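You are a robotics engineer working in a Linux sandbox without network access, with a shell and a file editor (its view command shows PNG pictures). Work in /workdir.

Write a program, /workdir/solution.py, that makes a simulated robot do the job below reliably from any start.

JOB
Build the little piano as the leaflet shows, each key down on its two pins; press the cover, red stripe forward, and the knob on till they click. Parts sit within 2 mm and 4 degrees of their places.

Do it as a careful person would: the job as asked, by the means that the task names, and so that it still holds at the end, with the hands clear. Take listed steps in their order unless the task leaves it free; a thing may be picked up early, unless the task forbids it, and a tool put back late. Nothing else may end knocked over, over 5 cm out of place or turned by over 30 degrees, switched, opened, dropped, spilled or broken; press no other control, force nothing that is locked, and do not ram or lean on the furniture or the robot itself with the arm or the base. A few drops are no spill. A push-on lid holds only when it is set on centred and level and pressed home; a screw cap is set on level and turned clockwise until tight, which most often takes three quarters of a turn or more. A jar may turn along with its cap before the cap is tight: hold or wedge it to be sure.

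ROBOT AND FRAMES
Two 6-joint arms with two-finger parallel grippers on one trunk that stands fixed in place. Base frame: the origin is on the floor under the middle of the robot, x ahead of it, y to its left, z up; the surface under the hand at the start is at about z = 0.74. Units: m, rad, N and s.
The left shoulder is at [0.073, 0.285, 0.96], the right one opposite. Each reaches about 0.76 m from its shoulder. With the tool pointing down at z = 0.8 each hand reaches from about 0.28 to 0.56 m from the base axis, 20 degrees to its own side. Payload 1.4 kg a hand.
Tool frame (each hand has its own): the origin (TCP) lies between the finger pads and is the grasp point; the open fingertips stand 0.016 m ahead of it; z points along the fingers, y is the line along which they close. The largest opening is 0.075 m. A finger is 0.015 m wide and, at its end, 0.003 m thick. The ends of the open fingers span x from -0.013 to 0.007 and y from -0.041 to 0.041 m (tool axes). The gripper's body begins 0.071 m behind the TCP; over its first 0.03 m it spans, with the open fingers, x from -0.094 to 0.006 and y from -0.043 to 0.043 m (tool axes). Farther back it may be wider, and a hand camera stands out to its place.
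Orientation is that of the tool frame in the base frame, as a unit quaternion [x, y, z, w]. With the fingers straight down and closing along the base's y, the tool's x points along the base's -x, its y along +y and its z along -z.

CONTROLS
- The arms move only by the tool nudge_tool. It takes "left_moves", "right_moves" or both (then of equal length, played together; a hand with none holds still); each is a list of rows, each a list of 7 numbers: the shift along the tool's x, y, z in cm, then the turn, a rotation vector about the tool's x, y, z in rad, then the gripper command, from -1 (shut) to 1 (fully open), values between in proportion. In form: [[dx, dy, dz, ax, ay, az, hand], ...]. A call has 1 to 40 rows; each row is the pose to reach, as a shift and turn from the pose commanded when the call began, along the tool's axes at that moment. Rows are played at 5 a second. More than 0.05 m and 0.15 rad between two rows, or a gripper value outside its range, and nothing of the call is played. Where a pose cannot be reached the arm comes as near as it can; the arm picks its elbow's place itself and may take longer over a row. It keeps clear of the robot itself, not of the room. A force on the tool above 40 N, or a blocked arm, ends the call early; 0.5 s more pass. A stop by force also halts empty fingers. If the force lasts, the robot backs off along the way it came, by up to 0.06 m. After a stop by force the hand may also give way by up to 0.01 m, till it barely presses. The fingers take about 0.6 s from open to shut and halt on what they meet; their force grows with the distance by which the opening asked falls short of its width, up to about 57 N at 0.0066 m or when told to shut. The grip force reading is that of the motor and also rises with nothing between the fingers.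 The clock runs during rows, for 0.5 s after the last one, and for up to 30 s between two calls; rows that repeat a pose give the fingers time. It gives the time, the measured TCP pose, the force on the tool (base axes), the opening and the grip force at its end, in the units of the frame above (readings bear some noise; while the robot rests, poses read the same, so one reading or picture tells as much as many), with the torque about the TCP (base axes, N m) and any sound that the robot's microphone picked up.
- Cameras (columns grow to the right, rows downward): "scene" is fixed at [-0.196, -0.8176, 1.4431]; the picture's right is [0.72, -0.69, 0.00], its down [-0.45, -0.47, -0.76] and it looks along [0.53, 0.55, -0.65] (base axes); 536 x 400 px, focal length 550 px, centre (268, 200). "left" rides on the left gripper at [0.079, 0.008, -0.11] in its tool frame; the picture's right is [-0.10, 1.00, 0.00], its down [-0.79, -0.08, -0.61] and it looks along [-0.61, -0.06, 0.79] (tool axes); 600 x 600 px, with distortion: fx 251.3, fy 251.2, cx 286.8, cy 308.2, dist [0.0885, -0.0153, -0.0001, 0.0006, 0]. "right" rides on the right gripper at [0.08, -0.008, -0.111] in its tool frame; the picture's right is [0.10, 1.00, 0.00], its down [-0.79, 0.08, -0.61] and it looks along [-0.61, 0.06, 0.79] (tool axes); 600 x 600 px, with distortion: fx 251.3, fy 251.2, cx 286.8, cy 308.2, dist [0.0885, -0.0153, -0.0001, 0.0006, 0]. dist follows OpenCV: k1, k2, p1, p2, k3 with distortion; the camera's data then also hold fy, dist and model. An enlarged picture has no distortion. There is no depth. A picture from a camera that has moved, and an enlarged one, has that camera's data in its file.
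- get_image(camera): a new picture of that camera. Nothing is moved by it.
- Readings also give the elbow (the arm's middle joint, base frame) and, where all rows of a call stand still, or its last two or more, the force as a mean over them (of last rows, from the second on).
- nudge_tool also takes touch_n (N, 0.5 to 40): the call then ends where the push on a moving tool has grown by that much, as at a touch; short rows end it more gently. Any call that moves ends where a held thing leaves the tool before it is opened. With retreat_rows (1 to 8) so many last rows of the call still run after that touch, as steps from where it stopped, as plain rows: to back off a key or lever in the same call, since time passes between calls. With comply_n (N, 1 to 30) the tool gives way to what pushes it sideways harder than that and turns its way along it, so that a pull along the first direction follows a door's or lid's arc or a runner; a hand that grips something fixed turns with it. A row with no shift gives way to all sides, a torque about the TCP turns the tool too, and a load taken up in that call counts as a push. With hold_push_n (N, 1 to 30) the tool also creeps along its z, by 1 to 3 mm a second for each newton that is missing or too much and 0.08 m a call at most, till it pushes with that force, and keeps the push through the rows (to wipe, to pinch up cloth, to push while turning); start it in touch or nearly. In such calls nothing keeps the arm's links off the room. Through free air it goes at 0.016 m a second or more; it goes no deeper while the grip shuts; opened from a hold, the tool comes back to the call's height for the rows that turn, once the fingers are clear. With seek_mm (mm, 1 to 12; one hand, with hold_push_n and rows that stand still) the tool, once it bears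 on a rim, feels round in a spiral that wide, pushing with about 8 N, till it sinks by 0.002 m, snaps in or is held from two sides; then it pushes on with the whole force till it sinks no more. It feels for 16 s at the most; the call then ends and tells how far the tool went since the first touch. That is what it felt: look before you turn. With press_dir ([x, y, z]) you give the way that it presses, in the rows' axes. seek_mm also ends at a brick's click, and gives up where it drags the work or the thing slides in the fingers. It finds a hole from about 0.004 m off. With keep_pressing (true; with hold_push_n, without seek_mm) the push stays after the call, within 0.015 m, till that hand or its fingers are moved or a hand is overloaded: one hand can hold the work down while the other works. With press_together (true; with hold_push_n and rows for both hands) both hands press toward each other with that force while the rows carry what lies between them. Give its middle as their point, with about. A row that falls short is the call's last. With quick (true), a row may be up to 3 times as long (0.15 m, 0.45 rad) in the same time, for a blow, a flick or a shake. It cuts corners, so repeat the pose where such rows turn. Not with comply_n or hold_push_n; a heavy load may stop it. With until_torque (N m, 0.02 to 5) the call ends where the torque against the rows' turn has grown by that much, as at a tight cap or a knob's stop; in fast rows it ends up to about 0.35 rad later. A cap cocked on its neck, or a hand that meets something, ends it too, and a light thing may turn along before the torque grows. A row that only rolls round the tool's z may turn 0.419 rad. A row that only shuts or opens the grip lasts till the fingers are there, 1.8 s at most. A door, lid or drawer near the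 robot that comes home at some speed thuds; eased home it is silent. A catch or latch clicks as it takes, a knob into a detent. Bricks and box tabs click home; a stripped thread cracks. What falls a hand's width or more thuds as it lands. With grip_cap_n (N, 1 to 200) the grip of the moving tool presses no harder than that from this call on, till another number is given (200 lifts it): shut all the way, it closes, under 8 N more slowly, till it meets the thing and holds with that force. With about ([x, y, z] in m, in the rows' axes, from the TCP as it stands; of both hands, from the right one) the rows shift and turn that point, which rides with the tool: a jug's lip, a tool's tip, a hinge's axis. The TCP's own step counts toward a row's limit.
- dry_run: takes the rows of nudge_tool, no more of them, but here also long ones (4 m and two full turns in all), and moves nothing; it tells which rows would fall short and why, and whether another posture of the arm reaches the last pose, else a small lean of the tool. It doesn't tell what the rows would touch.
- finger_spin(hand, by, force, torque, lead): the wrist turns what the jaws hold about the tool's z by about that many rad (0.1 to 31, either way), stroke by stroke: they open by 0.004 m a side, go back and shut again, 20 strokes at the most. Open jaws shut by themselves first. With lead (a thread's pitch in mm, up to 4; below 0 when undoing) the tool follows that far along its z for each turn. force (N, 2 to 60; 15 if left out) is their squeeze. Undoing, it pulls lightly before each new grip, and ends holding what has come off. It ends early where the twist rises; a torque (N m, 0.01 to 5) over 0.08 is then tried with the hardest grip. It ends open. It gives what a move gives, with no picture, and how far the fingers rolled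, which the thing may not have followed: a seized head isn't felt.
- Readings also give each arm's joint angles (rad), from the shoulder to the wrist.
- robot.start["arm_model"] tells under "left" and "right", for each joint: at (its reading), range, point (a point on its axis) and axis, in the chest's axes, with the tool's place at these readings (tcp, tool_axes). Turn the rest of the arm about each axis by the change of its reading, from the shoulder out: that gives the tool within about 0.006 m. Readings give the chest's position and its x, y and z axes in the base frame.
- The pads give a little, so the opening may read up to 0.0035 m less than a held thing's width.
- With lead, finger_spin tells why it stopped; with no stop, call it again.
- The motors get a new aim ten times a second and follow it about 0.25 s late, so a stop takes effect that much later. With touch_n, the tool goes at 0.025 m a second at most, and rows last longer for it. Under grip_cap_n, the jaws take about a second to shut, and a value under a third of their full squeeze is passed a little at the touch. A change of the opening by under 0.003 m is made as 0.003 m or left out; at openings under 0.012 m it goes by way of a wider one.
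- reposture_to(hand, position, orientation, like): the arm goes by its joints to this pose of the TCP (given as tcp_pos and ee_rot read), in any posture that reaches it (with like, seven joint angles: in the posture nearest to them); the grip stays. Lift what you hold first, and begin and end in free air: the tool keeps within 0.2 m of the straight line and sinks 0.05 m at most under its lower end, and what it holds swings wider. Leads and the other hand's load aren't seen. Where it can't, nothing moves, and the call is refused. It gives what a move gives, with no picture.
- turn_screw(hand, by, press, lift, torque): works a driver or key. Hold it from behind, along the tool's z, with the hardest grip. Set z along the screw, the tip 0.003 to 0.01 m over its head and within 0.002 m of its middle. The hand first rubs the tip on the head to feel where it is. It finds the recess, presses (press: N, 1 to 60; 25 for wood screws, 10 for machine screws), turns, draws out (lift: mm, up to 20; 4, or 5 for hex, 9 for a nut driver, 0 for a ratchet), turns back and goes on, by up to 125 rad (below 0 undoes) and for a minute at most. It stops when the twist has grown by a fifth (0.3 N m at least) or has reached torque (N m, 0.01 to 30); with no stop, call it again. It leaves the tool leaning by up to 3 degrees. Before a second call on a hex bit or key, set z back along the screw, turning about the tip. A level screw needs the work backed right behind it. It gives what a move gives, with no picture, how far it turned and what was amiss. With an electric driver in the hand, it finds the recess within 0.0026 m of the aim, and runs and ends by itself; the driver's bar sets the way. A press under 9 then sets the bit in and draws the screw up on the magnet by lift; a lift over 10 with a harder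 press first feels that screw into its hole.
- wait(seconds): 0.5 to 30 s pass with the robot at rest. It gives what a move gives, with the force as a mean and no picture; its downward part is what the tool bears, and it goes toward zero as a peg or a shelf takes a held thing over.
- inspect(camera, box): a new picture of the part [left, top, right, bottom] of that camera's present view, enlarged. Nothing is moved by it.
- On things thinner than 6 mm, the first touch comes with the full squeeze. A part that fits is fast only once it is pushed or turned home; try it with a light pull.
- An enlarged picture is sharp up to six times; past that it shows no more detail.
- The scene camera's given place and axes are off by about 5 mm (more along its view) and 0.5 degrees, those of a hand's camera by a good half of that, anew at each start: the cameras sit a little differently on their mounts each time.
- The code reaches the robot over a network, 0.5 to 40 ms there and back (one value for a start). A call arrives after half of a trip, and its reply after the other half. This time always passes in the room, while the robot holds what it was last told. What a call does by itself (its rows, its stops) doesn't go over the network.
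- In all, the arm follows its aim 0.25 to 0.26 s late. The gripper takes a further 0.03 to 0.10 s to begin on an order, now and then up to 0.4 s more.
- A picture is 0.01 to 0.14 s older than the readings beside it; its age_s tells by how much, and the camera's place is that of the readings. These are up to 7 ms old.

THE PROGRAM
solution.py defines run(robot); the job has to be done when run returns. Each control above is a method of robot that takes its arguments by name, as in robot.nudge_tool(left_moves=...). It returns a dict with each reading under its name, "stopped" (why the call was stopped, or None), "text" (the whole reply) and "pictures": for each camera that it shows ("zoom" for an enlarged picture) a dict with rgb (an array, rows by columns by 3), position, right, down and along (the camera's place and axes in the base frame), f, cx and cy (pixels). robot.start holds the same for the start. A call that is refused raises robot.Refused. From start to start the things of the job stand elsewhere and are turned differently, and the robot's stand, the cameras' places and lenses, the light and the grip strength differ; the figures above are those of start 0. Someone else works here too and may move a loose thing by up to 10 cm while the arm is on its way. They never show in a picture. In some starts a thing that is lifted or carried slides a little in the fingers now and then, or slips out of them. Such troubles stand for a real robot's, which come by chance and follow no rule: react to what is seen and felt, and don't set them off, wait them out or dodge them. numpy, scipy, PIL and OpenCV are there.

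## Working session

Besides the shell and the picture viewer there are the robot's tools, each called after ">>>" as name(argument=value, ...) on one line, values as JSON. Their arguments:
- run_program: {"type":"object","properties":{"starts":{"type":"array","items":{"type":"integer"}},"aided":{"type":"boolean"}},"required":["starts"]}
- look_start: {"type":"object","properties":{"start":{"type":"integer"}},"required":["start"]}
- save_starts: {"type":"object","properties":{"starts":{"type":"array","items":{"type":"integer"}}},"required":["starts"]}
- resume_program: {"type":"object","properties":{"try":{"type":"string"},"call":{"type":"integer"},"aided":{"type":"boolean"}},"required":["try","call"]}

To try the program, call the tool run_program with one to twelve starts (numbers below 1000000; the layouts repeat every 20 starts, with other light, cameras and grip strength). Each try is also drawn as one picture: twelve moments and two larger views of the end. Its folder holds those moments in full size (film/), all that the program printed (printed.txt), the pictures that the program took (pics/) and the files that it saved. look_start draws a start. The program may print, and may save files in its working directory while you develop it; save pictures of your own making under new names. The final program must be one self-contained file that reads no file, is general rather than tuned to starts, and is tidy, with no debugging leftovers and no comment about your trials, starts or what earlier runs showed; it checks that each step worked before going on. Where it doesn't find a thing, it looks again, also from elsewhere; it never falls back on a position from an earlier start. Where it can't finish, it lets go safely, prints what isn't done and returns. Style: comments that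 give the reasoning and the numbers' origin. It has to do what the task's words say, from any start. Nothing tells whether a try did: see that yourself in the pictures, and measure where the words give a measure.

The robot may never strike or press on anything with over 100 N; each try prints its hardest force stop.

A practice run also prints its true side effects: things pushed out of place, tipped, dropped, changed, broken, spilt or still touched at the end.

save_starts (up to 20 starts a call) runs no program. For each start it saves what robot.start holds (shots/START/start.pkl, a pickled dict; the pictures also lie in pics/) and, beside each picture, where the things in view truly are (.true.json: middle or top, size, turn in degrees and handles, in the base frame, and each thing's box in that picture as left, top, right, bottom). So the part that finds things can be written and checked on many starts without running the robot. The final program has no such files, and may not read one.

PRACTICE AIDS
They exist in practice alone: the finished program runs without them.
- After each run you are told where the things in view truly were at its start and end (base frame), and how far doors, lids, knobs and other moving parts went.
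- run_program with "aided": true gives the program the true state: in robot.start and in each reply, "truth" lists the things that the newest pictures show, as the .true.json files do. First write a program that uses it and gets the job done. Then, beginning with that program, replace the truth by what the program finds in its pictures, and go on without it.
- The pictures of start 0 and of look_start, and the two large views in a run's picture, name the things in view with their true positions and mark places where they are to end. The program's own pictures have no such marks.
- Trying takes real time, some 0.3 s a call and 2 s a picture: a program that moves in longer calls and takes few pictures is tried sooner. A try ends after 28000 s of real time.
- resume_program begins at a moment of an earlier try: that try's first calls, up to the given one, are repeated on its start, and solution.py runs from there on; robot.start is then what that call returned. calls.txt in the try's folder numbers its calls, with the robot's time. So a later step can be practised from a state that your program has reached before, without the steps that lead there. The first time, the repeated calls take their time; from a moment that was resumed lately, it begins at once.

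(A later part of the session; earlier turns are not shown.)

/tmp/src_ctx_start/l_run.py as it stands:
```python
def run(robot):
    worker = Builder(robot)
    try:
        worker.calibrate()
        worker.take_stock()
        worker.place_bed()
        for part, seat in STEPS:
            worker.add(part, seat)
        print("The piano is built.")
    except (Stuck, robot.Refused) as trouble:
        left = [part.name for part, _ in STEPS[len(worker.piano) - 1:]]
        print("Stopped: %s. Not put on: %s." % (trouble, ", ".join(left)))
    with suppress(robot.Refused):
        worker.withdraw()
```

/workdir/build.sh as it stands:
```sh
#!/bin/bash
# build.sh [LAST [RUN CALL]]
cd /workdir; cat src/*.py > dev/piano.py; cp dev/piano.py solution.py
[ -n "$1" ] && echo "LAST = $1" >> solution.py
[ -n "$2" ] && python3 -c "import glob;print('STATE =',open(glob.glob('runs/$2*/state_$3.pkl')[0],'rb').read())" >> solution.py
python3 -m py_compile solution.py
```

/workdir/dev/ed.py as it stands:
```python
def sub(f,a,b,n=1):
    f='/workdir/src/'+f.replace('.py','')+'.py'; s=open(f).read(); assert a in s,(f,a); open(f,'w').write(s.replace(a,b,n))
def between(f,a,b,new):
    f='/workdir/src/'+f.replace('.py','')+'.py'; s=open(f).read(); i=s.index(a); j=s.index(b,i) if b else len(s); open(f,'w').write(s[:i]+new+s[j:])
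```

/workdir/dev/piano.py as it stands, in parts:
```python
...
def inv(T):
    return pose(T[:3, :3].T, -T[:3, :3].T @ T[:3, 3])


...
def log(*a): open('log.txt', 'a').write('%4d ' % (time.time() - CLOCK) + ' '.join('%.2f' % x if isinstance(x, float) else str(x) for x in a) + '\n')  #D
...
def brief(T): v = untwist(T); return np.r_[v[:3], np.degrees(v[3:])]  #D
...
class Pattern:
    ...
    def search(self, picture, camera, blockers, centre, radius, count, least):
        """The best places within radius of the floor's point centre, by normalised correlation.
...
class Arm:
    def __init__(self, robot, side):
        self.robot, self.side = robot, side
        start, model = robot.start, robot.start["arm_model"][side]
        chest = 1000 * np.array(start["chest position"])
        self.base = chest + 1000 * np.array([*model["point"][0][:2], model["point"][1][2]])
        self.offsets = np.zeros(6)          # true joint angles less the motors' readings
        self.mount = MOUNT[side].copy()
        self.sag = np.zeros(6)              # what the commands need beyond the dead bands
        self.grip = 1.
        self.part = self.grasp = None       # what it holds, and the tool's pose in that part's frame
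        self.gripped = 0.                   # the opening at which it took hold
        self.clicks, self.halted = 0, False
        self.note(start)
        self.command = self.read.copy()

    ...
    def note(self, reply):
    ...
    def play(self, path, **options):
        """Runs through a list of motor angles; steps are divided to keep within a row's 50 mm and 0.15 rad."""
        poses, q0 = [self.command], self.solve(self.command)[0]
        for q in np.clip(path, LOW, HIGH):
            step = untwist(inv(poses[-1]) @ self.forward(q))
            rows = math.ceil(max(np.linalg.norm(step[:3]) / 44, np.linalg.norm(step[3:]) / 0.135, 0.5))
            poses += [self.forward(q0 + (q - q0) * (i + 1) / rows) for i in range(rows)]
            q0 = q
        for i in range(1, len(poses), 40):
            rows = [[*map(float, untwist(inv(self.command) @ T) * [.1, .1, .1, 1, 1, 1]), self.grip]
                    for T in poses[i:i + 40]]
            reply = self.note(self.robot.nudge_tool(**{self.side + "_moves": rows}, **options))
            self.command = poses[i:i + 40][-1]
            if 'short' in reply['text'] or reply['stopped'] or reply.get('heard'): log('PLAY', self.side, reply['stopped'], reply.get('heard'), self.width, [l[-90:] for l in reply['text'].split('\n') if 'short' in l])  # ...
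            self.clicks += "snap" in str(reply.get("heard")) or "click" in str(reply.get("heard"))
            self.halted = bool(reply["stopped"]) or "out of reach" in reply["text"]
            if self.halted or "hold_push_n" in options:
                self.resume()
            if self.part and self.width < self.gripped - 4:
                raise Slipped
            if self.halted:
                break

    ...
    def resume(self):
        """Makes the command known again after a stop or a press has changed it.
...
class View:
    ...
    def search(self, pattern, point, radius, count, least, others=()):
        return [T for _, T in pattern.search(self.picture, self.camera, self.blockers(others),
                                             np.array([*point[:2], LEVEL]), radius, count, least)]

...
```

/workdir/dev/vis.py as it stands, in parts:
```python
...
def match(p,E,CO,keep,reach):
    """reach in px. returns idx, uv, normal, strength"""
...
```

```bash
cd /workdir; cat > /tmp/sag.py <<'E'
import glob,re,numpy as np
allr=[]
for d in sorted(glob.glob('runs/06[5-9]_*')):
    try: L=open(d+'/log.txt').read().split('\n')
    except: continue
    rows=[]
    for l in L:
        m=re.match(r'\s*\d+\s+land \[(.*?)\] \[(.*?)\] (\d+)',l)
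        if m: rows.append([float(x) for x in m.group(2).split()]+[int(m.group(3))])
    r=np.array(rows)
    if len(r)==0: continue
    sat=(np.abs(r[:,:6])>=29.95).sum(0)
    print(d[5:],len(r),'sat',sat,'min',r[:,:6].min(0).round(),'max',r[:,:6].max(0).round())
    if '406' not in d: allr.append(r)
r=np.vstack(allr)
for lo in range(200,500,30):
    s=r[(r[:,6]>=lo)&(r[:,6]<lo+30)]
    if len(s): print(lo,len(s),np.percentile(s[:,1],[1,10,50,90,99]).round(),np.percentile(s[:,3],[1,10,50,90,99]).round())
E
python3 /tmp/sag.py; grep -n "land\|^[0-9]* pick" runs/069_start406/log.txt | head -150 | awk '{print}' | cut -c1-140 | grep -v right | head -120
```

```text
065_start222 39 sat [0 0 0 0 0 0] min [-1. -7. -9. -5. -0. -2.] max [3. 3. 8. 9. 5. 5.]
066_start300 77 sat [0 0 0 0 0 0] min [ -1. -28.  -7.  -7. -13.  -4.] max [6. 0. 7. 9. 8. 4.]
066_start301 109 sat [0 0 0 0 0 0] min [ -5. -18.  -9. -10.  -6.  -5.] max [ 6. -1.  5.  8.  5.  5.]
066_start302 84 sat [0 0 0 0 0 0] min [-2. -9. -7. -4. -4. -3.] max [3. 3. 6. 7. 7. 7.]
066_start303 137 sat [0 0 0 0 0 0] min [ -1. -22. -13.  -8.  -7.  -4.] max [ 5.  5.  9. 11.  3.  7.]
066_start304 103 sat [0 0 0 0 0 0] min [ -3. -10. -13. -14.  -7.  -2.] max [ 5.  4. 14.  8.  6.  6.]
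066_start305 72 sat [0 0 0 0 0 0] min [ -4. -10.  -7.  -5.  -5.  -4.] max [ 3.  2.  8. 10.  4.  5.]
066_start306 69 sat [0 0 0 0 0 0] min [ -2. -16.  -8.  -9.  -6.  -4.] max [ 7. -0.  5.  8. 11.  5.]
066_start307 48 sat [0 0 0 0 0 0] min [ -3. -12.  -4.  -8.  -3.  -5.] max [ 5. -5.  6.  1.  5.  4.]
066_start308 104 sat [0 0 0 0 0 0] min [ -3. -11.  -6.  -8.  -5.  -3.] max [ 7.  1. 12.  8.  3.  7.]
066_start309 91 sat [0 0 0 0 0 0] min [ -3. -11. -15.  -7.  -6.  -5.] max [3. 7. 6. 8. 5. 4.]
066_start310 105 sat [0 0 0 0 0 0] min [ -0. -11.  -8.  -7.  -3.  -3.] max [4. 3. 8. 8. 6. 4.]
066_start311 107 sat [0 0 0 0 0 0] min [ -2. -11.  -6. -10. -22.  -7.] max [ 4.  3. 12.  9. 10.  8.]
067_start307 69 sat [0 0 0 0 0 0] min [ -6. -14.  -8.  -7.  -6.  -5.] max [ 4.  2. 11.  7.  4.  4.]
067_start312 65 sat [0 0 0 0 0 0] min [-2. -9. -6. -8. -4. -3.] max [3. 4. 9. 6. 9. 6.]
067_start313 77 sat [0 0 0 0 0 0] min [-2. -9. -3. -7. -4. -4.] max [ 3.  2. 12.  6.  5.  5.]
067_start314 75 sat [0 0 0 0 0 0] min [ -1. -11.  -9. -18.  -4.  -3.] max [11.  0. 19. 10. 14. 14.]
067_start315 76 sat [0 0 0 0 0 0] min [ -2. -12.  -7.  -7.  -6.  -3.] max [ 3.  2. 12. 13.  6.  4.]
067_start316 83 sat [0 0 0 0 0 0] min [ -6. -15. -11.  -7.  -8.  -6.] max [4. 5. 9. 7. 4. 5.]
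067_start317 72 sat [0 0 0 0 0 0] min [  1. -11.  -6.  -7.  -4.  -1.] max [ 4.  2. 10.  6.  5.  6.]
067_start318 92 sat [0 0 0 0 0 0] min [-1. -9. -6. -8. -4. -2.] max [ 4.  1. 14.  8.  7.  5.]
067_start319 110 sat [0 0 0 0 0 0] min [ -5. -12. -13.  -5.  -6.  -3.] max [ 5. -0.  7. 11.  5.  8.]
067_start320 63 sat [0 0 0 0 0 0] min [ -1. -10. -16. -10.  -5.  -2.] max [ 3.  9. 13. 10.  3.  5.]
067_start321 71 sat [0 0 0 0 0 0] min [ -3. -15.  -6.  -7.  -6.  -5.] max [5. 1. 9. 5. 8. 6.]
067_start322 64 sat [0 0 0 0 0 0] min [-0. -9. -8. -6. -3. -2.] max [4. 4. 9. 9. 6. 6.]
068_start14591 86 sat [0 0 0 0 0 0] min [  0. -10.  -7. -14.  -4.  -2.] max [ 6.  3. 12.  6. 10.  6.]
068_start20449 62 sat [0 0 0 0 0 0] min [ -2. -12.  -5.  -4.  -3.  -4.] max [3. 0. 5. 4. 4. 4.]
068_start3306 81 sat [0 0 0 0 0 0] min [ -2. -18.  -4.  -7.  -8.  -5.] max [ 4. -2.  9.  4.  4.  5.]
068_start333712 78 sat [0 0 0 0 0 0] min [-1. -9. -7. -7. -3. -4.] max [5. 1. 7. 9. 8. 6.]
068_start48103 75 sat [0 0 0 0 0 0] min [ -1.  -8. -13.  -8.  -5.  -4.] max [ 4.  7.  6. 10.  3.  9.]
068_start55847 80 sat [0 0 0 0 0 0] min [ -3. -11.  -4. -13.  -6.  -2.] max [ 4. -0. 17.  4.  4.  6.]
068_start612928 73 sat [0 0 0 0 0 0] min [ -2. -12.  -7.  -6.  -4.  -2.] max [3. 2. 8. 6. 5. 8.]
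068_start66653 101 sat [0 0 0 0 0 0] min [ -3. -14.  -6.  -9.  -3.  -3.] max [3. 3. 6. 8. 8. 4.]
068_start7724 98 sat [0 3 3 0 0 0] min [ -1. -30.  -5. -30. -11.  -0.] max [14.  0. 30.  4. 12. 11.]
068_start870170 84 sat [0 0 0 0 0 0] min [-2. -9. -7. -9. -2. -3.] max [ 4.  1. 10.  8.  6.  4.]
068_start9034 110 sat [0 0 0 0 0 0] min [ -9. -26.  -7.  -7.  -7.  -3.] max [ 5.  2. 20.  8.  4.  6.]
068_start91265 78 sat [0 0 0 0 0 0] min [ -6. -15.  -7.  -6.  -4.  -5.] max [4. 2. 8. 9. 7. 4.]
069_start400 101 sat [0 0 0 0 0 0] min [ -2. -12.  -8. -12.  -6.  -4.] max [ 3.  3. 10.  5.  6.  7.]
069_start401 63 sat [0 0 0 0 0 0] min [ -4. -12.  -4.  -6.  -6.  -4.] max [ 6. -1.  8.  6.  5.  7.]
069_start402 79 sat [0 0 0 0 0 0] min [ -1. -15.  -8.  -9.  -4.  -5.] max [ 4.  1. 19.  8.  5.  5.]
069_start403 96 sat [0 0 0 0 0 0] min [ -5. -11.  -9.  -6.  -6.  -5.] max [5. 5. 7. 8. 3. 4.]
069_start404 87 sat [0 0 0 0 0 0] min [ -1. -10.  -7. -10.  -2.  -2.] max [ 4.  2. 14.  7. 10.  7.]
069_start405 70 sat [0 0 0 0 0 0] min [ -2. -11.  -6.  -3.  -2.  -6.] max [ 2. -0.  7.  8.  5.  4.]
069_start406 1242 sat [   0 1110    0   68    0    0] min [-17. -30. -10. -11. -17. -14.] max [ 5.  3. 15. 30.  5.  6.]
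069_start407 89 sat [0 0 0 0 0 0] min [  0.  -7. -15.  -8.  -5.  -4.] max [ 7.  5.  6. 13.  4.  6.]
069_start408 61 sat [0 0 0 0 0 0] min [ -3. -14. -14.  -5.  -7.  -1.] max [ 5.  5.  6. 12.  3.  6.]
069_start409 99 sat [0 0 0 0 0 0] min [-3. -9. -7. -6. -4. -5.] max [2. 2. 6. 7. 7. 6.]
069_start410 95 sat [0 0 0 0 0 0] min [ -2. -11.  -9.  -7.  -3.  -2.] max [ 5.  2. 16. 11.  7.  7.]
069_start411 91 sat [0 0 0 0 0 0] min [ -3.  -8.  -8. -19. -13.  -4.] max [ 5.  8. 11.  9. 10.  6.]
200 35 [-17. -12. -10.  -7.  -5.] [-9. -6. -1.  2.  5.]
230 92 [-24. -11.  -7.  -5.  -3.] [-9. -4. -0.  3.  5.]
260 128 [-21. -11.  -8.  -5.  -3.] [-8. -6. -3.  3.  5.]
290 161 [-26. -20.  -7.  -4.  -1.] [-8. -5.  1.  5.  9.]
320 254 [-27. -10.  -6.  -3.  -2.] [-18.  -6.  -0.   4.   7.]
350 426 [-22.  -9.  -6.  -3.  -0.] [-6. -4.  0.  4.  7.]
380 488 [-16.  -8.  -4.  -2.   1.] [-6. -3.  1.  5. 10.]
410 709 [-13.  -7.  -4.  -1.   2.] [-7. -4.  1.  5.  8.]
440 1015 [-15.  -7.  -3.   1.   3.] [-10.  -5.   0.   6.   9.]
470 642 [-22.  -7.  -3.   1.   5.] [-18.  -6.  -1.   4.   8.]
33: 319    land [-1.6  1.1 -1.2] [-1.5 -1.4 -2.  -0.3  1.8 -1.4] 351
41: 335    land [-2.2 -1.3 -2.9] [-1.3 -7.8 -4.6  3.2  2.4 -1.4] 239
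49: 347    land [ 1.  -0.2  0.4  1.  -0.2  0.2] [-1.9 -7.9 -3.1  3.3  2.1 -2. ] 325
64: 361    land [ 0.3 -0.2  1.3] [-1.5 -5.9 -3.2  2.6  2.  -2.3] 421
67: 366    land [-0.3  0.3  1.3] [-0.8 -5.1 -0.8 -2.8 -0.9  1.5] 421
74: 376    land [ 0.3 -1.  -0.5  0.3 -0.4 -1. ] [ 1.2 -6.6 -0.2 -0.9 -3.   0.9] 337
79: 381    land [ 0.4  0.3 -0.2  0.4  0.3 -0.4] [ 0.2 -6.  -1.8  1.5 -2.7 -0.2] 338
80: 383    land [ 0.9 -0.6 -0.9  0.9 -1.3 -0.6] [  0.2 -10.7   3.4  -0.7  -2.7   3.2] 338
81: 385    land [-1.1  0.8 -1.  -1.1  0.9 -0.7] [ -0.3 -10.4   0.1   1.   -1.9   2.6] 338
82: 387    land [-0.9  0.5 -0.2 -0.9  1.1  0.1] [ -0.1 -10.2  -0.7  -0.3  -2.1   0.3] 338
87: 391    land [ 0.9 -0.2  0.5  0.9 -0.4  0.3] [-1.4 -9.1 -1.1  1.5 -0.8 -0.1] 338
88: 393    land [-0.2  0.3  0.3 -0.2  0.3  0.1] [-1.2 -7.2 -3.2  2.8 -1.3 -0.1] 338
103: 408    land [-2.2 -1.7 -1. ] [ 1.1 -8.7 -5.7  1.7 -2.9  4.3] 199
111: 418    land [ 1.1 -0.5  1.9  1.1 -0.5  1.3] [ 1.2 -6.2 -4.6  1.  -4.4  4.3] 359
112: 420    land [ 0.7 -0.6  0.4  0.7 -0.6  0.5] [ 0.8 -7.2 -1.7 -0.7 -3.5  3.7] 359
117: 423    land [ 1.  -0.   0.7  1.   0.2  0.5] [-0.4 -6.9 -0.3 -1.4 -3.3  1.5] 358
118: 426    land [-0.6 -1.4 -0.1 -0.6 -1.2  0.1] [ 1.7 -8.5  2.2 -2.9 -3.   2.7] 358
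119: 428    land [ 0.4  0.5 -0.1  0.4  0.7 -0.2] [-0.8 -5.9 -2.5  2.3 -0.  -0.9] 358
120: 430    land [-0.6 -0.6  0.6 -0.6 -0.7  0.5] [ 1.7 -6.1 -0.4 -0.8 -2.3  2. ] 358
125: 433    land [ 1.2 -0.3  0.1  1.2 -0.5 -0.1] [ 1.8 -8.5  3.8 -3.3 -4.3  3.2] 358
126: 435    land [-0.4  0.4 -0.1 -0.3  0.6 -0.5] [ 1.2 -5.  -2.6  2.9 -3.4  1.4] 358
127: 437    land [-1.2  1.2 -1.2 -1.2  0.7 -0.6] [ 0.6 -5.4 -5.1  3.3 -2.2  3. ] 358
128: 439    land [ 1.4 -0.3  0.2  1.4 -0.  -0. ] [-1.  -6.2 -3.5  4.1 -1.6  0.2] 358
133: 444    land [-1.3  0.1  0.5 -1.3 -0.1  0.9] [ 0.2 -5.6 -2.8  0.3 -1.3  2.3] 358
134: 446    land [ 0.3 -1.2 -0.5  0.3 -0.7 -0.4] [ 1.6 -9.5  2.2 -2.4 -1.8  0.9] 358
135: 448    land [0.7 0.3 1.  0.7 0.3 0.7] [ 0.7 -7.4  1.5 -2.  -2.2 -0.2] 358
136: 449    land [ 0.9  0.   0.3  0.9 -0.2  0.3] [-0.1 -8.2  3.7 -3.3 -2.6 -0.1] 358
141: 453    land [-0.1  0.4 -0.7 -0.1  0.7 -0.8] [-0.6 -8.1  1.3 -0.7 -2.6 -2. ] 358
142: 455    land [-0.8  0.  -1.3 -0.7  0.3 -0.8] [  0.3 -10.9   2.6  -2.2  -2.8  -2.7] 358
143: 457    land [ 0.5  0.1  2.1  0.5 -0.6  1.8] [-0.9 -6.7  1.4 -2.3 -1.6 -0.6] 358
144: 458    land [-0.3  0.7 -1.2 -0.3  0.  -0.5] [ -1.7 -10.1   3.9  -5.2  -0.9   1.9] 358
159: 472    land [-0.8 -0.1  0.1] [-1.8 -4.6 -5.1  3.4 -1.1 -0.9] 373
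162: 475    land [ 1.1 -0.8  1.1] [-0.3 -3.8 -3.6  1.9  0.  -1. ] 405
167: 499    land [-1.   0.2 -0.5] [-0.7 -5.4 -2.4 -1.2 -1.5  2.4] 373
170: 502    land [-0.4 -0.   0.7] [-2.  -1.2 -8.   3.6  1.  -1. ] 406
175: 528    land [-0.3 -0.7 -2.1] [-0.7 -5.5 -6.5  3.  -0.4  0.8] 370
178: 530    land [-0.9 -0.3  0.6] [-0.8 -2.9 -9.5  3.2 -1.   1.9] 404
183: 557    land [ 1.4 -0.9  0.3] [ 1.9 -3.6 -7.3  2.2 -2.2  5.2] 366
192: 570    land [ 1.1 -0.   0.6  1.1  0.4  1. ] [-0.5 -4.6 -3.8 -0.6  0.   0.6] 367
197: 578    land [ 1.3 -0.6 -0.2  1.3 -0.3 -1.1] [-0.3 -4.1 -5.5  4.7 -1.8 -0.9] 368
198: 580    land [-0.3  0.7  0.7 -0.3  0.9  1.1] [-1.5 -3.  -5.2  1.9 -0.6 -2.7] 368
199: 581    land [-0.4 -0.7 -0.5 -0.4 -0.8 -0.6] [ 0.3 -4.2 -4.7  2.2 -1.6 -0.2] 368
200: 583    land [ 0.9 -0.1 -0.9  0.9 -0.4 -0.8] [-0.8 -7.  -2.5  2.4 -1.1  0.5] 368
215: 603    land [-1.1 -1.  -1.4] [ 0.3 -9.8 -3.   2.1 -1.3  2.7] 289
223: 614    land [ 1.1 -0.4  2.1  1.1 -0.   1.6] [-0.2 -6.6 -2.8  2.  -2.   0.4] 388
224: 616    land [ 0.3  0.  -0.3  0.3 -0.1 -0.1] [-0.6 -8.1 -1.   0.8 -1.8  0.6] 388
229: 620    land [ 0.4 -0.6  0.4  0.4 -0.5  0.2] [-0.9 -7.  -1.8  2.9 -0.8 -0.2] 385
230: 622    land [-1.   0.8  0.1 -1.   0.9  0.2] [-0.3 -5.1 -4.6  3.  -1.5 -0.2] 385
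231: 624    land [ 0.6  0.1 -0.2  0.6  0.2 -0.4] [-1.2 -4.6 -6.2  5.5 -1.3 -1.4] 385
232: 626    land [ 0.3 -0.2 -0.1  0.3 -0.   0.2] [-2.1 -5.4 -5.   4.9  0.5 -3. ] 385
247: 640    land [0.1 0.7 0.8] [-3.3 -4.7 -4.   3.3  1.  -3.6] 385
255: 650    land [ 0.3 -1.6  0.8  0.3 -1.3  0.4] [-2.  -4.5 -2.4  4.   0.7 -3.5] 407
260: 654    land [-0.6  0.4 -0.6 -0.6  0.2 -0.8] [-1.5 -3.2 -6.4  7.4  0.2 -2. ] 406
261: 656    land [ 0.2  0.1 -0.2  0.2  0.2 -0.3] [-1.3 -3.7 -6.1  7.3 -1.2 -2. ] 406
276: 672    land [-3.3 -1.5 -0.3] [ 3.2 -2.  -0.9 -5.2  1.4  2.1] 182
277: 673    land [-1.   0.4 -0.9] [ 0.7 -4.  -2.5 -3.1  1.8 -1.4] 182
286: 687    land [ 0.5  0.1 -0.5  0.5  0.5 -0.8] [ 1.5 -3.4 -5.   1.4  0.9 -2.7] 364
291: 691    land [1.3 1.5 0.9 1.3 0.7 0.9] [ 1.5 -5.   0.5 -1.5  0.6  1. ] 363
292: 693    land [-0.4 -0.4 -0.3 -0.4  0.3 -0.1] [ 2.  -4.3 -1.6 -0.  -0.7 -1.8] 363
293: 695    land [0.7 0.6 0.9 0.7 0.3 0.3] [-0.2 -5.5  2.9 -3.9  4.1 -2.5] 363
294: 697    land [-0.7 -0.2 -0.6 -0.7 -0.8  0.3] [ 0.8 -7.5  4.9 -7.3  1.2  1.2] 363
299: 700    land [ 1.  -0.6 -0.5  1.  -0.5 -0.6] [ 3.9 -6.3  1.3 -1.8 -1.6  4.1] 364
300: 702    land [-0.3  0.3 -0.8 -0.3  0.3 -1.6] [ 0.9 -6.8 -0.4  1.3  3.3  0.8] 364
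315: 718    land [-2.5  0.7 -1.7] [ 1.7 -8.4 -5.6  5.3  1.6 -1.4] 200
323: 731    land [1.  0.9 2.8 1.  0.8 2.4] [ 0.6 -7.1 -0.1 -1.   3.7 -2. ] 357
324: 733    land [-0.5  0.2  1.1 -0.5  0.4  0.4] [-0.5 -2.1 -5.4  3.2  4.  -3.7] 357
329: 737    land [-0.3 -0.3 -0.9 -0.3 -0.6 -0.5] [ 0.9 -3.  -6.4  4.4  1.6 -0.7] 357
330: 739    land [1.5 0.5 0.6 1.5 0.4 0.8] [ 2.1 -5.5 -0.5  0.3  0.8  1. ] 357
331: 741    land [ 0.5  0.1 -0.5  0.5  0.2 -0.1] [ 2.9 -8.8  3.7 -2.8  0.2  1.1] 357
332: 743    land [-0.2 -1.   0.9 -0.2 -0.6  0.6] [ 3.4 -5.4  0.3 -1.7  1.  -0.4] 357
337: 747    land [ 0.3  0.9 -0.1  0.3  0.8 -0.2] [ 2.6 -6.9  2.5 -2.2  1.2 -0.9] 357
338: 749    land [0.2 1.4 1.2 0.2 1.4 1.1] [ 1.4 -6.7  5.5 -4.3  0.5 -1.7] 357
339: 751    land [-0.8 -0.1 -0.3 -0.8 -0.1  0.2] [ 0.9 -7.8  6.6 -6.8  0.1 -1.9] 357
340: 752    land [ 0.5 -0.5 -0.1  0.5 -0.9 -0.4] [ 1.7 -7.2  5.2 -5.   1.1  0.4] 357
355: 769    land [-1.8  0.5 -0.4] [ 0.6 -4.7 -0.3 -2.   0.9  2.1] 336
362: 782    land [0.6 1.1 2.  0.6 1.2 1.3] [-0.7 -1.2 -2.1  0.8  3.7  0.1] 473
363: 784    land [-1.3 -0.3  0.1 -1.3 -0.4  0.7] [-0.9 -2.5  0.6 -4.   1.6  0.6] 473
366: 789    land [ 1.   0.2 -0.2  1.   0.4 -0.1] [ 0.1 -5.2  5.2 -6.   1.2  0.7] 474
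367: 791    land [ 0.3 -0.4 -0.1  0.3 -0.5 -0.2] [ 0.8 -2.7  0.3 -2.   1.1  1.7] 474
368: 793    land [0.2 1.2 0.7 0.2 1.3 0.4] [ 0.1 -1.  -1.1  1.1  1.3  0. ] 474
369: 795    land [-0.8 -1.7 -0.  -0.8 -2.   0.2] [ 0.6  1.  -4.9  0.1  1.3  2.1] 474
372: 799    land [0.2 0.9 0.7 0.2 1.1 0.6] [ 0.2  0.2 -1.7 -1.4  1.3  0.5] 474
373: 802    land [-0.4 -1.1 -1.6 -0.4 -1.1 -1.1] [ 1.5 -0.5 -4.2 -0.3 -0.9  2. ] 474
374: 804    land [1.3 0.4 3.4 1.3 0.6 2.4] [ 0.2  3.2 -2.9 -1.7  4.7 -0.4] 474
375: 806    land [ 1.3  0.7 -1.8  1.3  0.3 -1.7] [ 1.9  1.  -3.1  2.8  2.4  3.8] 474
386: 822    land [-0.5  1.2 -1.2] [-0.1 -3.5 -0.4  0.1  2.3  3.1] 338
393: 834    land [-0.4 -0.4  1.3 -0.4 -0.   1. ] [-1.3 -1.3 -1.2 -1.6  5.1 -0.8] 453
396: 838    land [ 0.4 -0.2 -0.3  0.4 -0.3  0.3] [ 0.9 -3.   1.3 -3.5  1.2  2.3] 454
397: 840    land [0.3 0.4 1.4 0.3 0.7 1.2] [ 0.8 -1.   0.9 -3.2  1.1  0.7] 454
398: 842    land [ 0.5 -0.1  0.5  0.5 -0.2  0.6] [ 2.2 -0.8  1.7 -3.7 -0.9  3. ] 454
399: 844    land [-0.2  0.1 -0.6 -0.2  0.4 -1.1] [ 0.2 -0.5 -0.3 -1.4  3.1 -0.6] 454
402: 848    land [-0.5 -0.1 -0.3 -0.5 -0.   0. ] [ 0.8 -0.8 -0.7 -1.6  0.7 -0.7] 454
403: 850    land [1.  0.3 0.7 1.  0.2 0.5] [ 1.4 -0.9  1.2 -2.2  1.2  0.4] 454
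404: 852    land [-0.4  0.   0.5 -0.4  0.3  0.7] [ 1.2 -1.1  2.8 -4.6  0.5 -1.6] 454
405: 854    land [-0.2  0.   0.3 -0.2 -0.   0.1] [ 0.4 -0.2  1.8 -4.2  1.8 -1.8] 454
411: 864    land [ 1.1 -0.8 -0.4] [ 2.6 -2.6  4.9 -6.3  0.7  1.2] 456
417: 870    land [-2.2 -0.4 -2.4] [ 2.8 -6.8  3.5 -6.1 -0.5  2.4] 348
424: 879    land [0.3 0.7 0.5 0.3 0.5 0.1] [ 2.3 -4.2  0.2 -1.7 -0.   3.5] 419
427: 883    land [-0.4 -0.4 -0.5 -0.4 -0.5 -0.3] [ 2.6 -4.7 -0.2 -2.2 -0.7  4.4] 419
428: 885    land [-0.6  0.9  0.5 -0.6  1.   0.5] [ 1.7 -3.4 -1.  -1.3 -2.   2.9] 419
429: 887    land [-0.1 -1.1  0.1 -0.1 -0.9 -0. ] [ 2.1 -1.1 -4.9  0.5 -0.9  1.5] 419
430: 889    land [0.4 1.  0.4 0.4 0.7 0.8] [ 2.6 -4.   1.4 -4.1 -3.2  3.9] 419
433: 892    land [0.3 0.  0.5 0.3 0.5 0.2] [ 1.8 -4.4  3.4 -6.1 -0.9  0.1] 419
434: 894    land [ 1.1 -0.  -0.5  1.1 -0.1 -0.3] [ 3.4 -6.6  6.1 -6.8 -1.8  2.2] 419
435: 896    land [ 0.8  0.3  1.   0.8 -0.1  0.9] [  3.7  -7.7  10.6 -10.6  -1.1   5.4] 419
436: 898    land [-0.1 -1.1  0.7 -0.1 -0.6  0.3] [ 3.8 -3.2  4.1 -6.5  0.7  2.4] 419
439: 902    land [-0.7  0.5 -0.4 -0.7  0.8 -0.1] [ 3.1 -4.   4.7 -7.  -0.8  0. ] 418
440: 903    land [-0.  -0.7 -1.3 -0.  -1.  -1.5] [ 3.6 -3.4  0.  -2.2 -0.3  2.3] 418
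441: 905    land [ 0.2 -0.5 -0.5  0.2 -0.2 -0.1] [ 4.9 -5.7  3.1 -5.3 -1.9  1.9] 418
442: 907    land [-1.8  0.2 -0.9 -1.8 -0.3 -0.8] [ 2.8 -5.1 -0.2 -3.6 -1.6  2.8] 418
445: 911    land [0.5 1.  0.5 0.5 0.7 0.1] [ 2.5 -3.1 -2.6  0.8 -1.8  4.1] 419
446: 913    land [0.1 0.1 0.5 0.  0.5 0.5] [ 2.  -4.   0.3 -2.4 -0.8  0.5] 419
447: 915    land [ 1.2  0.1 -0.   1.2  0.  -0. ] [ 3.1 -6.1  4.1 -4.4 -0.6  2. ] 419
448: 918    land [ 0.  -0.2  0.5 -0.  -0.1  0.3] [ 3.1 -4.   1.4 -2.6 -0.2  1.3] 419
459: 933    land [-0.7  0.5 -0.3] [ 2.7 -5.9  3.1 -5.2 -1.3  0.7] 357
466: 944    land [-0.1  0.1 -0.2 -0.1 -0.  -0.7] [ 1.5 -4.6 -0.  -1.8  0.9  0. ] 401
469: 948    land [ 0.3  0.   0.4  0.3 -0.   0.1] [ 1.4 -2.5 -2.6  1.1  1.8  0. ] 401
480: 966    land [-0.1  1.1  0.9] [ 1.1 -2.7 -0.4 -1.5 -1.3 -0.1] 391
486: 975    land [-1.  -0.4 -1.2] [ 1.2 -4.1 -1.7 -1.1 -0.7 -1.9] 348
490: 983    land [ 0.1  0.2 -1.4] [ 1.5 -7.3 -0.5 -0.9 -1.4  1.3] 333
```

```bash
cd /workdir; cat > /tmp/sag2.py <<'E'
import glob,re,numpy as np
for d in sorted(glob.glob('runs/06[6-9]_*')):
    L=open(d+'/log.txt').read().split('\n')
    out=[];side=None;cur=[]
    def flush():
        global cur
        if cur: out.append('%s%d'%(side[0],np.median(cur[:6]))); cur=[]
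    for l in L:
        m=re.match(r'\s*\d+\s+(?:pick \S+(?: C)?|stroke) (left|right)',l)
        if m: flush(); side=m.group(1)
        m=re.match(r'\s*\d+\s+land \[(.*?)\] \[(.*?)\] (\d+)',l)
        if m and side: cur.append(float(m.group(2).split()[1]))
        m=re.match(r'\s*\d+ PLAY (left|right) (stopped)',l)
        if m: flush(); out.append('*STOP-'+m.group(1)[0])
    flush()
    s=' '.join(out)
    if 'STOP' in s or re.search('-(1[5-9]|[23]\d)',s): print(d[5:],s)
E
python3 /tmp/sag2.py; sed -n 1,40p src/l_run.py; grep -n "def go" -A28 src/*.py | cut -d- -f3- ; grep -n "def park" -A16 src/*.py | cut -d- -f3-
```

```text
066_start300 r-1 r-1 l0 r-7 l-2 r-6 l0 *STOP-l l-5 r-18 r-23 r-24 r-22 r-20 r-22 r-23 r-26 r-22 l-4
066_start301 l-4 r-3 l-6 l-4 l-7 l-4 l-6 l-4 r-11 r-8 r-5 r-4 r-4 r-5 r-6 r-4 r-5 *STOP-r l-4 *STOP-l
066_start303 l-1 l-2 l2 l-1 l-2 l-5 l-1 l-2 r-3 r-2 r-1 r0 r0 r1 r-1 r-2 r-3 *STOP-r r-4 l-19
066_start304 r-5 l-3 l-3 l-3 l-3 l-1 l-4 l-5 l-3 r-3 r-4 r0 r0 r0 r0 r2 r1 r1 *STOP-r l-9
066_start305 l-2 l-6 l-4 l-5 l-2 l-6 l-3 l-1 r-6 r-6 r-3 r-3 r-2 r-1 r-4 r-5 *STOP-r l-7
066_start306 l-3 l-9 l-7 l-9 l-6 l-6 l-8 *STOP-l l-4 l-4 l-1 r-12 r-10 r-6 r-5 r-5 r-5 r-7 r-9 r-8 l-9
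066_start308 r0 l-3 l-4 l-2 l-5 l-3 l-1 r-8 r-8 r-5 r-4 r-4 r-6 r-5 r-8 *STOP-r l-6
066_start311 r2 r-1 l0 l-4 l-4 l-5 l-2 l-4 l-7 r-3 r-5 r-5 r-6 r-5 r-3 r-2 r0 r-6 *STOP-r l-4
067_start307 l-3 l-5 l-2 l-3 l-2 l-2 l0 r-4 r-5 r-3 r-1 r-1 r-1 r-3 r-3 *STOP-r r-7 l-13
067_start314 l-2 l-9 l-5 l-6 l-4 l-5 l-2 r0 r-9 *STOP-r r-5 r-6 r-4 r-3 r-3 r-3 r-5 r-3 r-3 l-9
067_start315 l1 l0 l0 l-1 l-2 l-3 l1 r-4 r-4 r-3 r-4 r0 r-2 r-3 r0 *STOP-r r-5 l-3
067_start316 r-1 l-5 l-3 r-3 r4 *STOP-r r-7 r-4 l-11 r-3 r-3 r-7 r-2 r-4 r0 r-4 r0 r-5 r-4 r0 *STOP-r r-7 l-2 *STOP-l
067_start319 r-2 l-6 l-4 l-6 l-4 l-3 l-5 l-6 r-7 r-8 r-6 r-7 r-6 r-5 r-6 r-5 *STOP-r l-7
067_start321 l-4 l-4 r0 l-7 l-6 l-8 l-6 l-5 l-4 r-5 r-5 r-2 r-2 r-5 r-3 r-4 r-6 r-6 l-7 *STOP-l
068_start3306 l-3 l-7 l-8 l-13 l-7 l-5 l-3 l-2 l-7 l-8 l-9 r-7 r-8 r-4 r-4 r-4 r-5 r-3 r-3 r-5 r-3 l-15
068_start55847 l0 l-5 l-4 l-7 l-7 l-7 l-7 r-3 r-6 r-4 r-4 r-3 r-2 r-3 r-2 *STOP-r r-3 l-8
068_start7724 r-5 l0 l-5 l-3 *STOP-l l-5 l-4 l-2 l-2 l-3 r-16 r-19 r-14 r-15 r-13 r-20 r-19 r-30 r-22 l-6
068_start870170 r-1 l-3 l0 l-4 l-1 l-2 l-1 r-5 r-4 r-2 r-4 r-4 r-4 r-2 r-5 r-5 *STOP-r l-5
068_start9034 l0 l-6 l-4 l-7 l-4 l-5 l-2 r0 r-5 *STOP-r r-6 r-7 r-2 r-3 r-1 r-2 r-7 r-5 r-3 l-23
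068_start91265 l-3 l-6 l-5 l-8 l-5 l-2 l-2 r-6 r-7 r-6 r-4 r-3 r-3 r-5 r-6 *STOP-r l-8
069_start401 l-4 r-3 l-6 l-2 l-4 l-5 l-9 l-3 r-8 r-9 r-5 r-5 r-7 r-7 r-8 r-7 r-6 *STOP-r l-8 *STOP-l
069_start402 r-6 l-4 l-1 l-5 l-2 l-4 l-4 l-5 r-6 r-3 r-4 r-1 r-3 r-3 r-3 r-4 *STOP-r l-12
069_start403 l-4 l-7 l-5 l-3 l-6 l-3 l-2 l0 l-1 r0 r-3 r0 r0 r0 r0 r0 r0 r2 *STOP-r r-4 l-6
069_start404 r-2 l-2 l0 l-1 l-1 l-2 l-1 l-2 l-2 l-1 l-1 l-3 r-2 r-4 r0 r-3 r-4 r-6 r-4 r-3 r-8 *STOP-r l-6
069_start406 l-1 l-7 l-6 l-7 l-4 l-3 l-4 l-4 l-6 l-4 r-3 *STOP-r r-5 r-6 r-2 r-1 r-4 r-4 r-3 r-5 r-4 *STOP-r l-30 l-30 l-30 l-30 l-30 l-30
069_start407 l0 l-3 l0 l-2 l-1 l-1 l3 r-3 r-5 r-2 r-4 r-2 r0 r0 r-2 *STOP-r l0
069_start408 r-2 l-3 l-1 l-4 l-2 l-3 l-3 r-6 r-3 r3 r3 r0 r-1 r-4 r-2 *STOP-r l-12
def run(robot):
    worker = Builder(robot)
    try:
        worker.calibrate()
        worker.take_stock()
        for part, seat in STEPS:
            worker.add(part, seat)
        print("The piano is built.")
    except Exception as trouble:        # whatever it is, the hands still have to let go safely
        left = [part.name for part, _ in STEPS[len(worker.piano) - 1:]]
        print("Stopped: %s. Not put on: %s." % (trouble, ", ".join(left)))
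    with suppress(robot.Refused):
        worker.withdraw()
src/g_bench.py:47:    def go(self, arm, T):
        """Brings arm to T, over everything on the table, with the other arm out of the way."""
        self.park(self.other(arm))
        if np.linalg.norm((arm.tool - T)[:2, 3]) > 25:
            self.rise(arm, CLEAR_HEIGHT)
        arm.move(T)

    def look_at(self, point, distance=350., roll=0., slant=0., least_lean=0., arms=None):
        """A view of point from the nearer arm that can give one, or None."""
        for arm in sorted(arms or self.arms, key=lambda arm: np.linalg.norm(arm.base[:2] - point[:2])):
            T = arm.viewpoint((*point[:2], LEVEL + 10), distance, roll, slant, least_lean)
            if T is not None:
                self.go(arm, T)
                return View(arm)
        return None

    # -- the bed

    def seek_bed(self):
        """Looks for the bed where it was last, and then all over the room between the arms."""
        points = [(400, -30), (330, -150), (330, 100), (480, -150), (480, 100)]
        if self.bed is not None:
            points.insert(0, self.bed[:2, 3])
        for roll in (0., 0.7):
            for point in points:
                view = self.look_at(np.array(point), roll=roll)
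                fit = view and view.find_bed(self.piano, point, 200, view.arm.load)
                if fit:
                    self.bed = fit.pose
src/g_bench.py:41:    def park(self, arm):
        rest = shift(260, math.copysign(430, arm.base[1]), 980) @ turn(y=math.pi)       # high and to its own side
        if np.linalg.norm(arm.tool[:3, 3] - rest[:3, 3]) > 50:
            self.rise(arm, CLEAR_HEIGHT)
            arm.move(rest)

    def go(self, arm, T):
        """Brings arm to T, over everything on the table, with the other arm out of the way."""
        self.park(self.other(arm))
        if np.linalg.norm((arm.tool - T)[:2, 3]) > 25:
            self.rise(arm, CLEAR_HEIGHT)
        arm.move(T)

    def look_at(self, point, distance=350., roll=0., slant=0., least_lean=0., arms=None):
        """A view of point from the nearer arm that can give one, or None."""
        for arm in sorted(arms or self.arms, key=lambda arm: np.linalg.norm(arm.base[:2] - point[:2])):
            T = arm.viewpoint((*point[:2], LEVEL + 10), distance, roll, slant, least_lean)/tmp/sag2.py:17: SyntaxWarning: invalid escape sequence '\d'
  if 'STOP' in s or re.search('-(1[5-9]|[23]\d)',s): print(d[5:],s)
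```

```bash
cd /workdir; sed -n 1,40p src/g_bench.py; cat src/y_dev.py | head -70; cat src/z_run.py
```

```text
# ----------------------------------------------------------------------------------------
# Learning the robot's errors and where things lie
# ----------------------------------------------------------------------------------------

class Stuck(Exception):
    """The job cannot go on."""


class Bench:
    """The two arms and what is known of the table."""

    def __init__(self, robot):
        self.arms = [Arm(robot, "left"), Arm(robot, "right")]
        self.bed = None                     # its pose in the base frame
        self.placed = np.zeros(3)           # where its middle was left for the work
        self.piano = [(BED, np.eye(4))]     # the bed and the parts that are on it
        self.loose = []                     # sightings
        self.random = np.random.default_rng(0)      # so that a try that has failed is not just repeated
        self.fallen = False                 # whether the part in work may lie any way up
        self.clutter = []                   # points on the trays where something unknown lies
        self.phantoms = []                  # where that part seemed to lie, but the fingers met nothing
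        self.floors = []                    # outlines that are known to lie within a tray
        self.near, self.far = 0., math.inf  # x of the table's edge, and x beyond which the leaflet may stand

    @property
    def obstacles(self):
        return [(shape, self.bed @ P) for shape, P in self.piano]

    # -- getting about

    def other(self, arm):
        return self.arms[arm is self.arms[0]]

    def rise(self, arm, height):
        """Lifts the tool straight up to height, or as far as it can go."""
        T = arm.tool
        lifts = [dz for dz in np.linspace(height - T[2, 3], 0, 6) if dz > 3 and arm.margin(shift(z=dz) @ T) > 0]
        if lifts:
            arm.move(shift(z=lifts[0]) @ T, 20.)

import io, os  #D
class Counted:  #D
    def __init__(self, robot, calls=0): self.robot, self.calls = robot, calls  #D
    def __getattr__(self, name):  #D
        f = getattr(self.robot, name)  #D
        if name in ('start', 'Refused'): return f  #D
        def call(**k): self.calls += 1; return f(**k)  #D
        return call  #D
SHARED = [BED, *WHITES, SHARP, COVER, KNOB] + [p.shape for p in (*WHITES, SHARP, COVER, KNOB)]  #D
class Saver(pickle.Pickler):  #D
    def persistent_id(self, o): return 'robot' if isinstance(o, Counted) else next((i for i, s in enumerate(SHARED) if s is o), None)  #D
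def checkpoint(w, tag):  #D
    robot = w.arms[0].robot  #D
    state = {**w.__dict__, 'arms': [{**a.__dict__, 'reply': {k: v for k, v in a.reply.items() if k != 'pictures'}} for a in w.arms], 'loose': [s.__dict__ for s in w.loose]}  #D
    with open('state_%d.pkl' % robot.calls, 'wb') as f: Saver(f).dump((robot.calls, state))  #D
    log('CHECKPOINT', robot.calls, tag)  #D
def restore(cls, robot, data):  #D
    u = pickle.Unpickler(io.BytesIO(data)); u.persistent_load = lambda i: robot if i == 'robot' else SHARED[i]  #D
    robot.calls, state = u.load()  #D
    def make(c, d): o = c.__new__(c); o.__dict__.update(d); return o  #D
    return make(cls, {'clutter': [], 'phantoms': [], 'fallen': False, 'placed': apply(state['bed'], BED_MIDDLE), 'random': np.random.default_rng(0), **state, 'arms': [make(Arm, {'clicks': 0, 'gripped': 0., **a}) for a in state['arms']], 'loose': [make(Sighting, {'rim': 0., 'prised': 0, 'refused': -math.inf, **s}) for s in state['loose']]})  #D
STATE, LAST = None, 15  #D
def run(robot):
    robot = Counted(robot)
    worker = restore(Builder, robot, STATE) if STATE else Builder(robot)
    try:
        try:
            if worker.bed is None:
                worker.calibrate()
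                worker.take_stock()
                checkpoint(worker, 'stock')
            for part, seat in STEPS[len(worker.piano) - 1:LAST]:
                checkpoint(worker, part.name)
                worker.add(part, seat)
            print('built')
        except Stuck as e:
            print(e, len(worker.piano) - 1)
            log('STUCK', e)
        worker.withdraw()
    finally:
        pickle.dump(KEPT, open('kept.pkl', 'wb'))
```

```bash
cd /workdir/dev; cat > /tmp/e.py <<'E'
from ed import *
sub('e_arm', """        self.robot, self.side = robot, side
""", """        self.robot, self.side, self.partner = robot, side, None
""")
sub('e_arm', """            if self.halted or "hold_push_n" in options:
                self.resume()
""", """            if self.halted or "hold_push_n" in options:
                self.resume()
                self.partner.note(self.reply)       # a stop resets the commands of both arms
                log('   partner', self.partner.side, brief(inv(self.partner.command) @ self.partner.read))  #D
                self.partner.resume()
""")
sub('g_bench', """        self.arms = [Arm(robot, "left"), Arm(robot, "right")]
""", """        self.arms = left, right = Arm(robot, "left"), Arm(robot, "right")
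        left.partner, right.partner = right, left
""")
sub('y_dev', "'arms': [{**a.__dict__, 'reply'", "'arms': [{**a.__dict__, 'partner': None, 'reply'")
sub('z_run', "    try:\n        try:\n", "    worker.arms[0].partner, worker.arms[1].partner = worker.arms[::-1]\n    try:\n        try:\n")
E
PYTHONPATH=. python3 /tmp/e.py; cd ..; grep -n "self.arms\|\.arms" src/*.py | cut -c1-170; ./build.sh
```

```text
src/g_bench.py:13:        self.arms = left, right = Arm(robot, "left"), Arm(robot, "right")
src/g_bench.py:33:        return self.arms[arm is self.arms[0]]
src/g_bench.py:57:        for arm in sorted(arms or self.arms, key=lambda arm: np.linalg.norm(arm.base[:2] - point[:2])):
src/g_bench.py:123:            views, mounts = zip(*[self.bed_views(arm) for arm in self.arms])
src/g_bench.py:124:            if min(map(len, views)) < 4 or not self.bed_unmoved(self.arms[0], *views[0][0]):
src/g_bench.py:133:                                 for k, arm in enumerate(self.arms) for q, seen in views[k]])
src/g_bench.py:141:                for k, arm in enumerate(self.arms):
src/h_plan.py:101:        for arm in self.arms:
src/h_plan.py:131:                   for pitch in PITCHES for arm in self.arms for backward in range(1 + (part is COVER)))
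src/i_work.py:72:        for arm, (hold, width, cost), heading, pitch in product(self.arms, handles, (90 * DEG, -90 * DEG), PITCHES[:5]):
src/k_build.py:75:        arm, grasp = min(product(self.arms, grasps), key=lambda way: self.strain(way[0], self.bed @ seat @ way[1]))
src/k_build.py:107:                for arm in self.arms:
src/k_build.py:135:                    for arm in self.arms:
src/k_build.py:266:                arm = next(arm for arm in self.arms if arm.part)
src/k_build.py:280:        for arm in self.arms:
src/y_dev.py:13:    robot = w.arms[0].robot  #D
src/y_dev.py:14:    state = {**w.__dict__, 'arms': [{**a.__dict__, 'partner': None, 'reply': {k: v for k, v in a.reply.items() if k != 'pictures'}} for a in w.arms], 'loo
src/z_run.py:4:    worker.arms[0].partner, worker.arms[1].partner = worker.arms[::-1]
```

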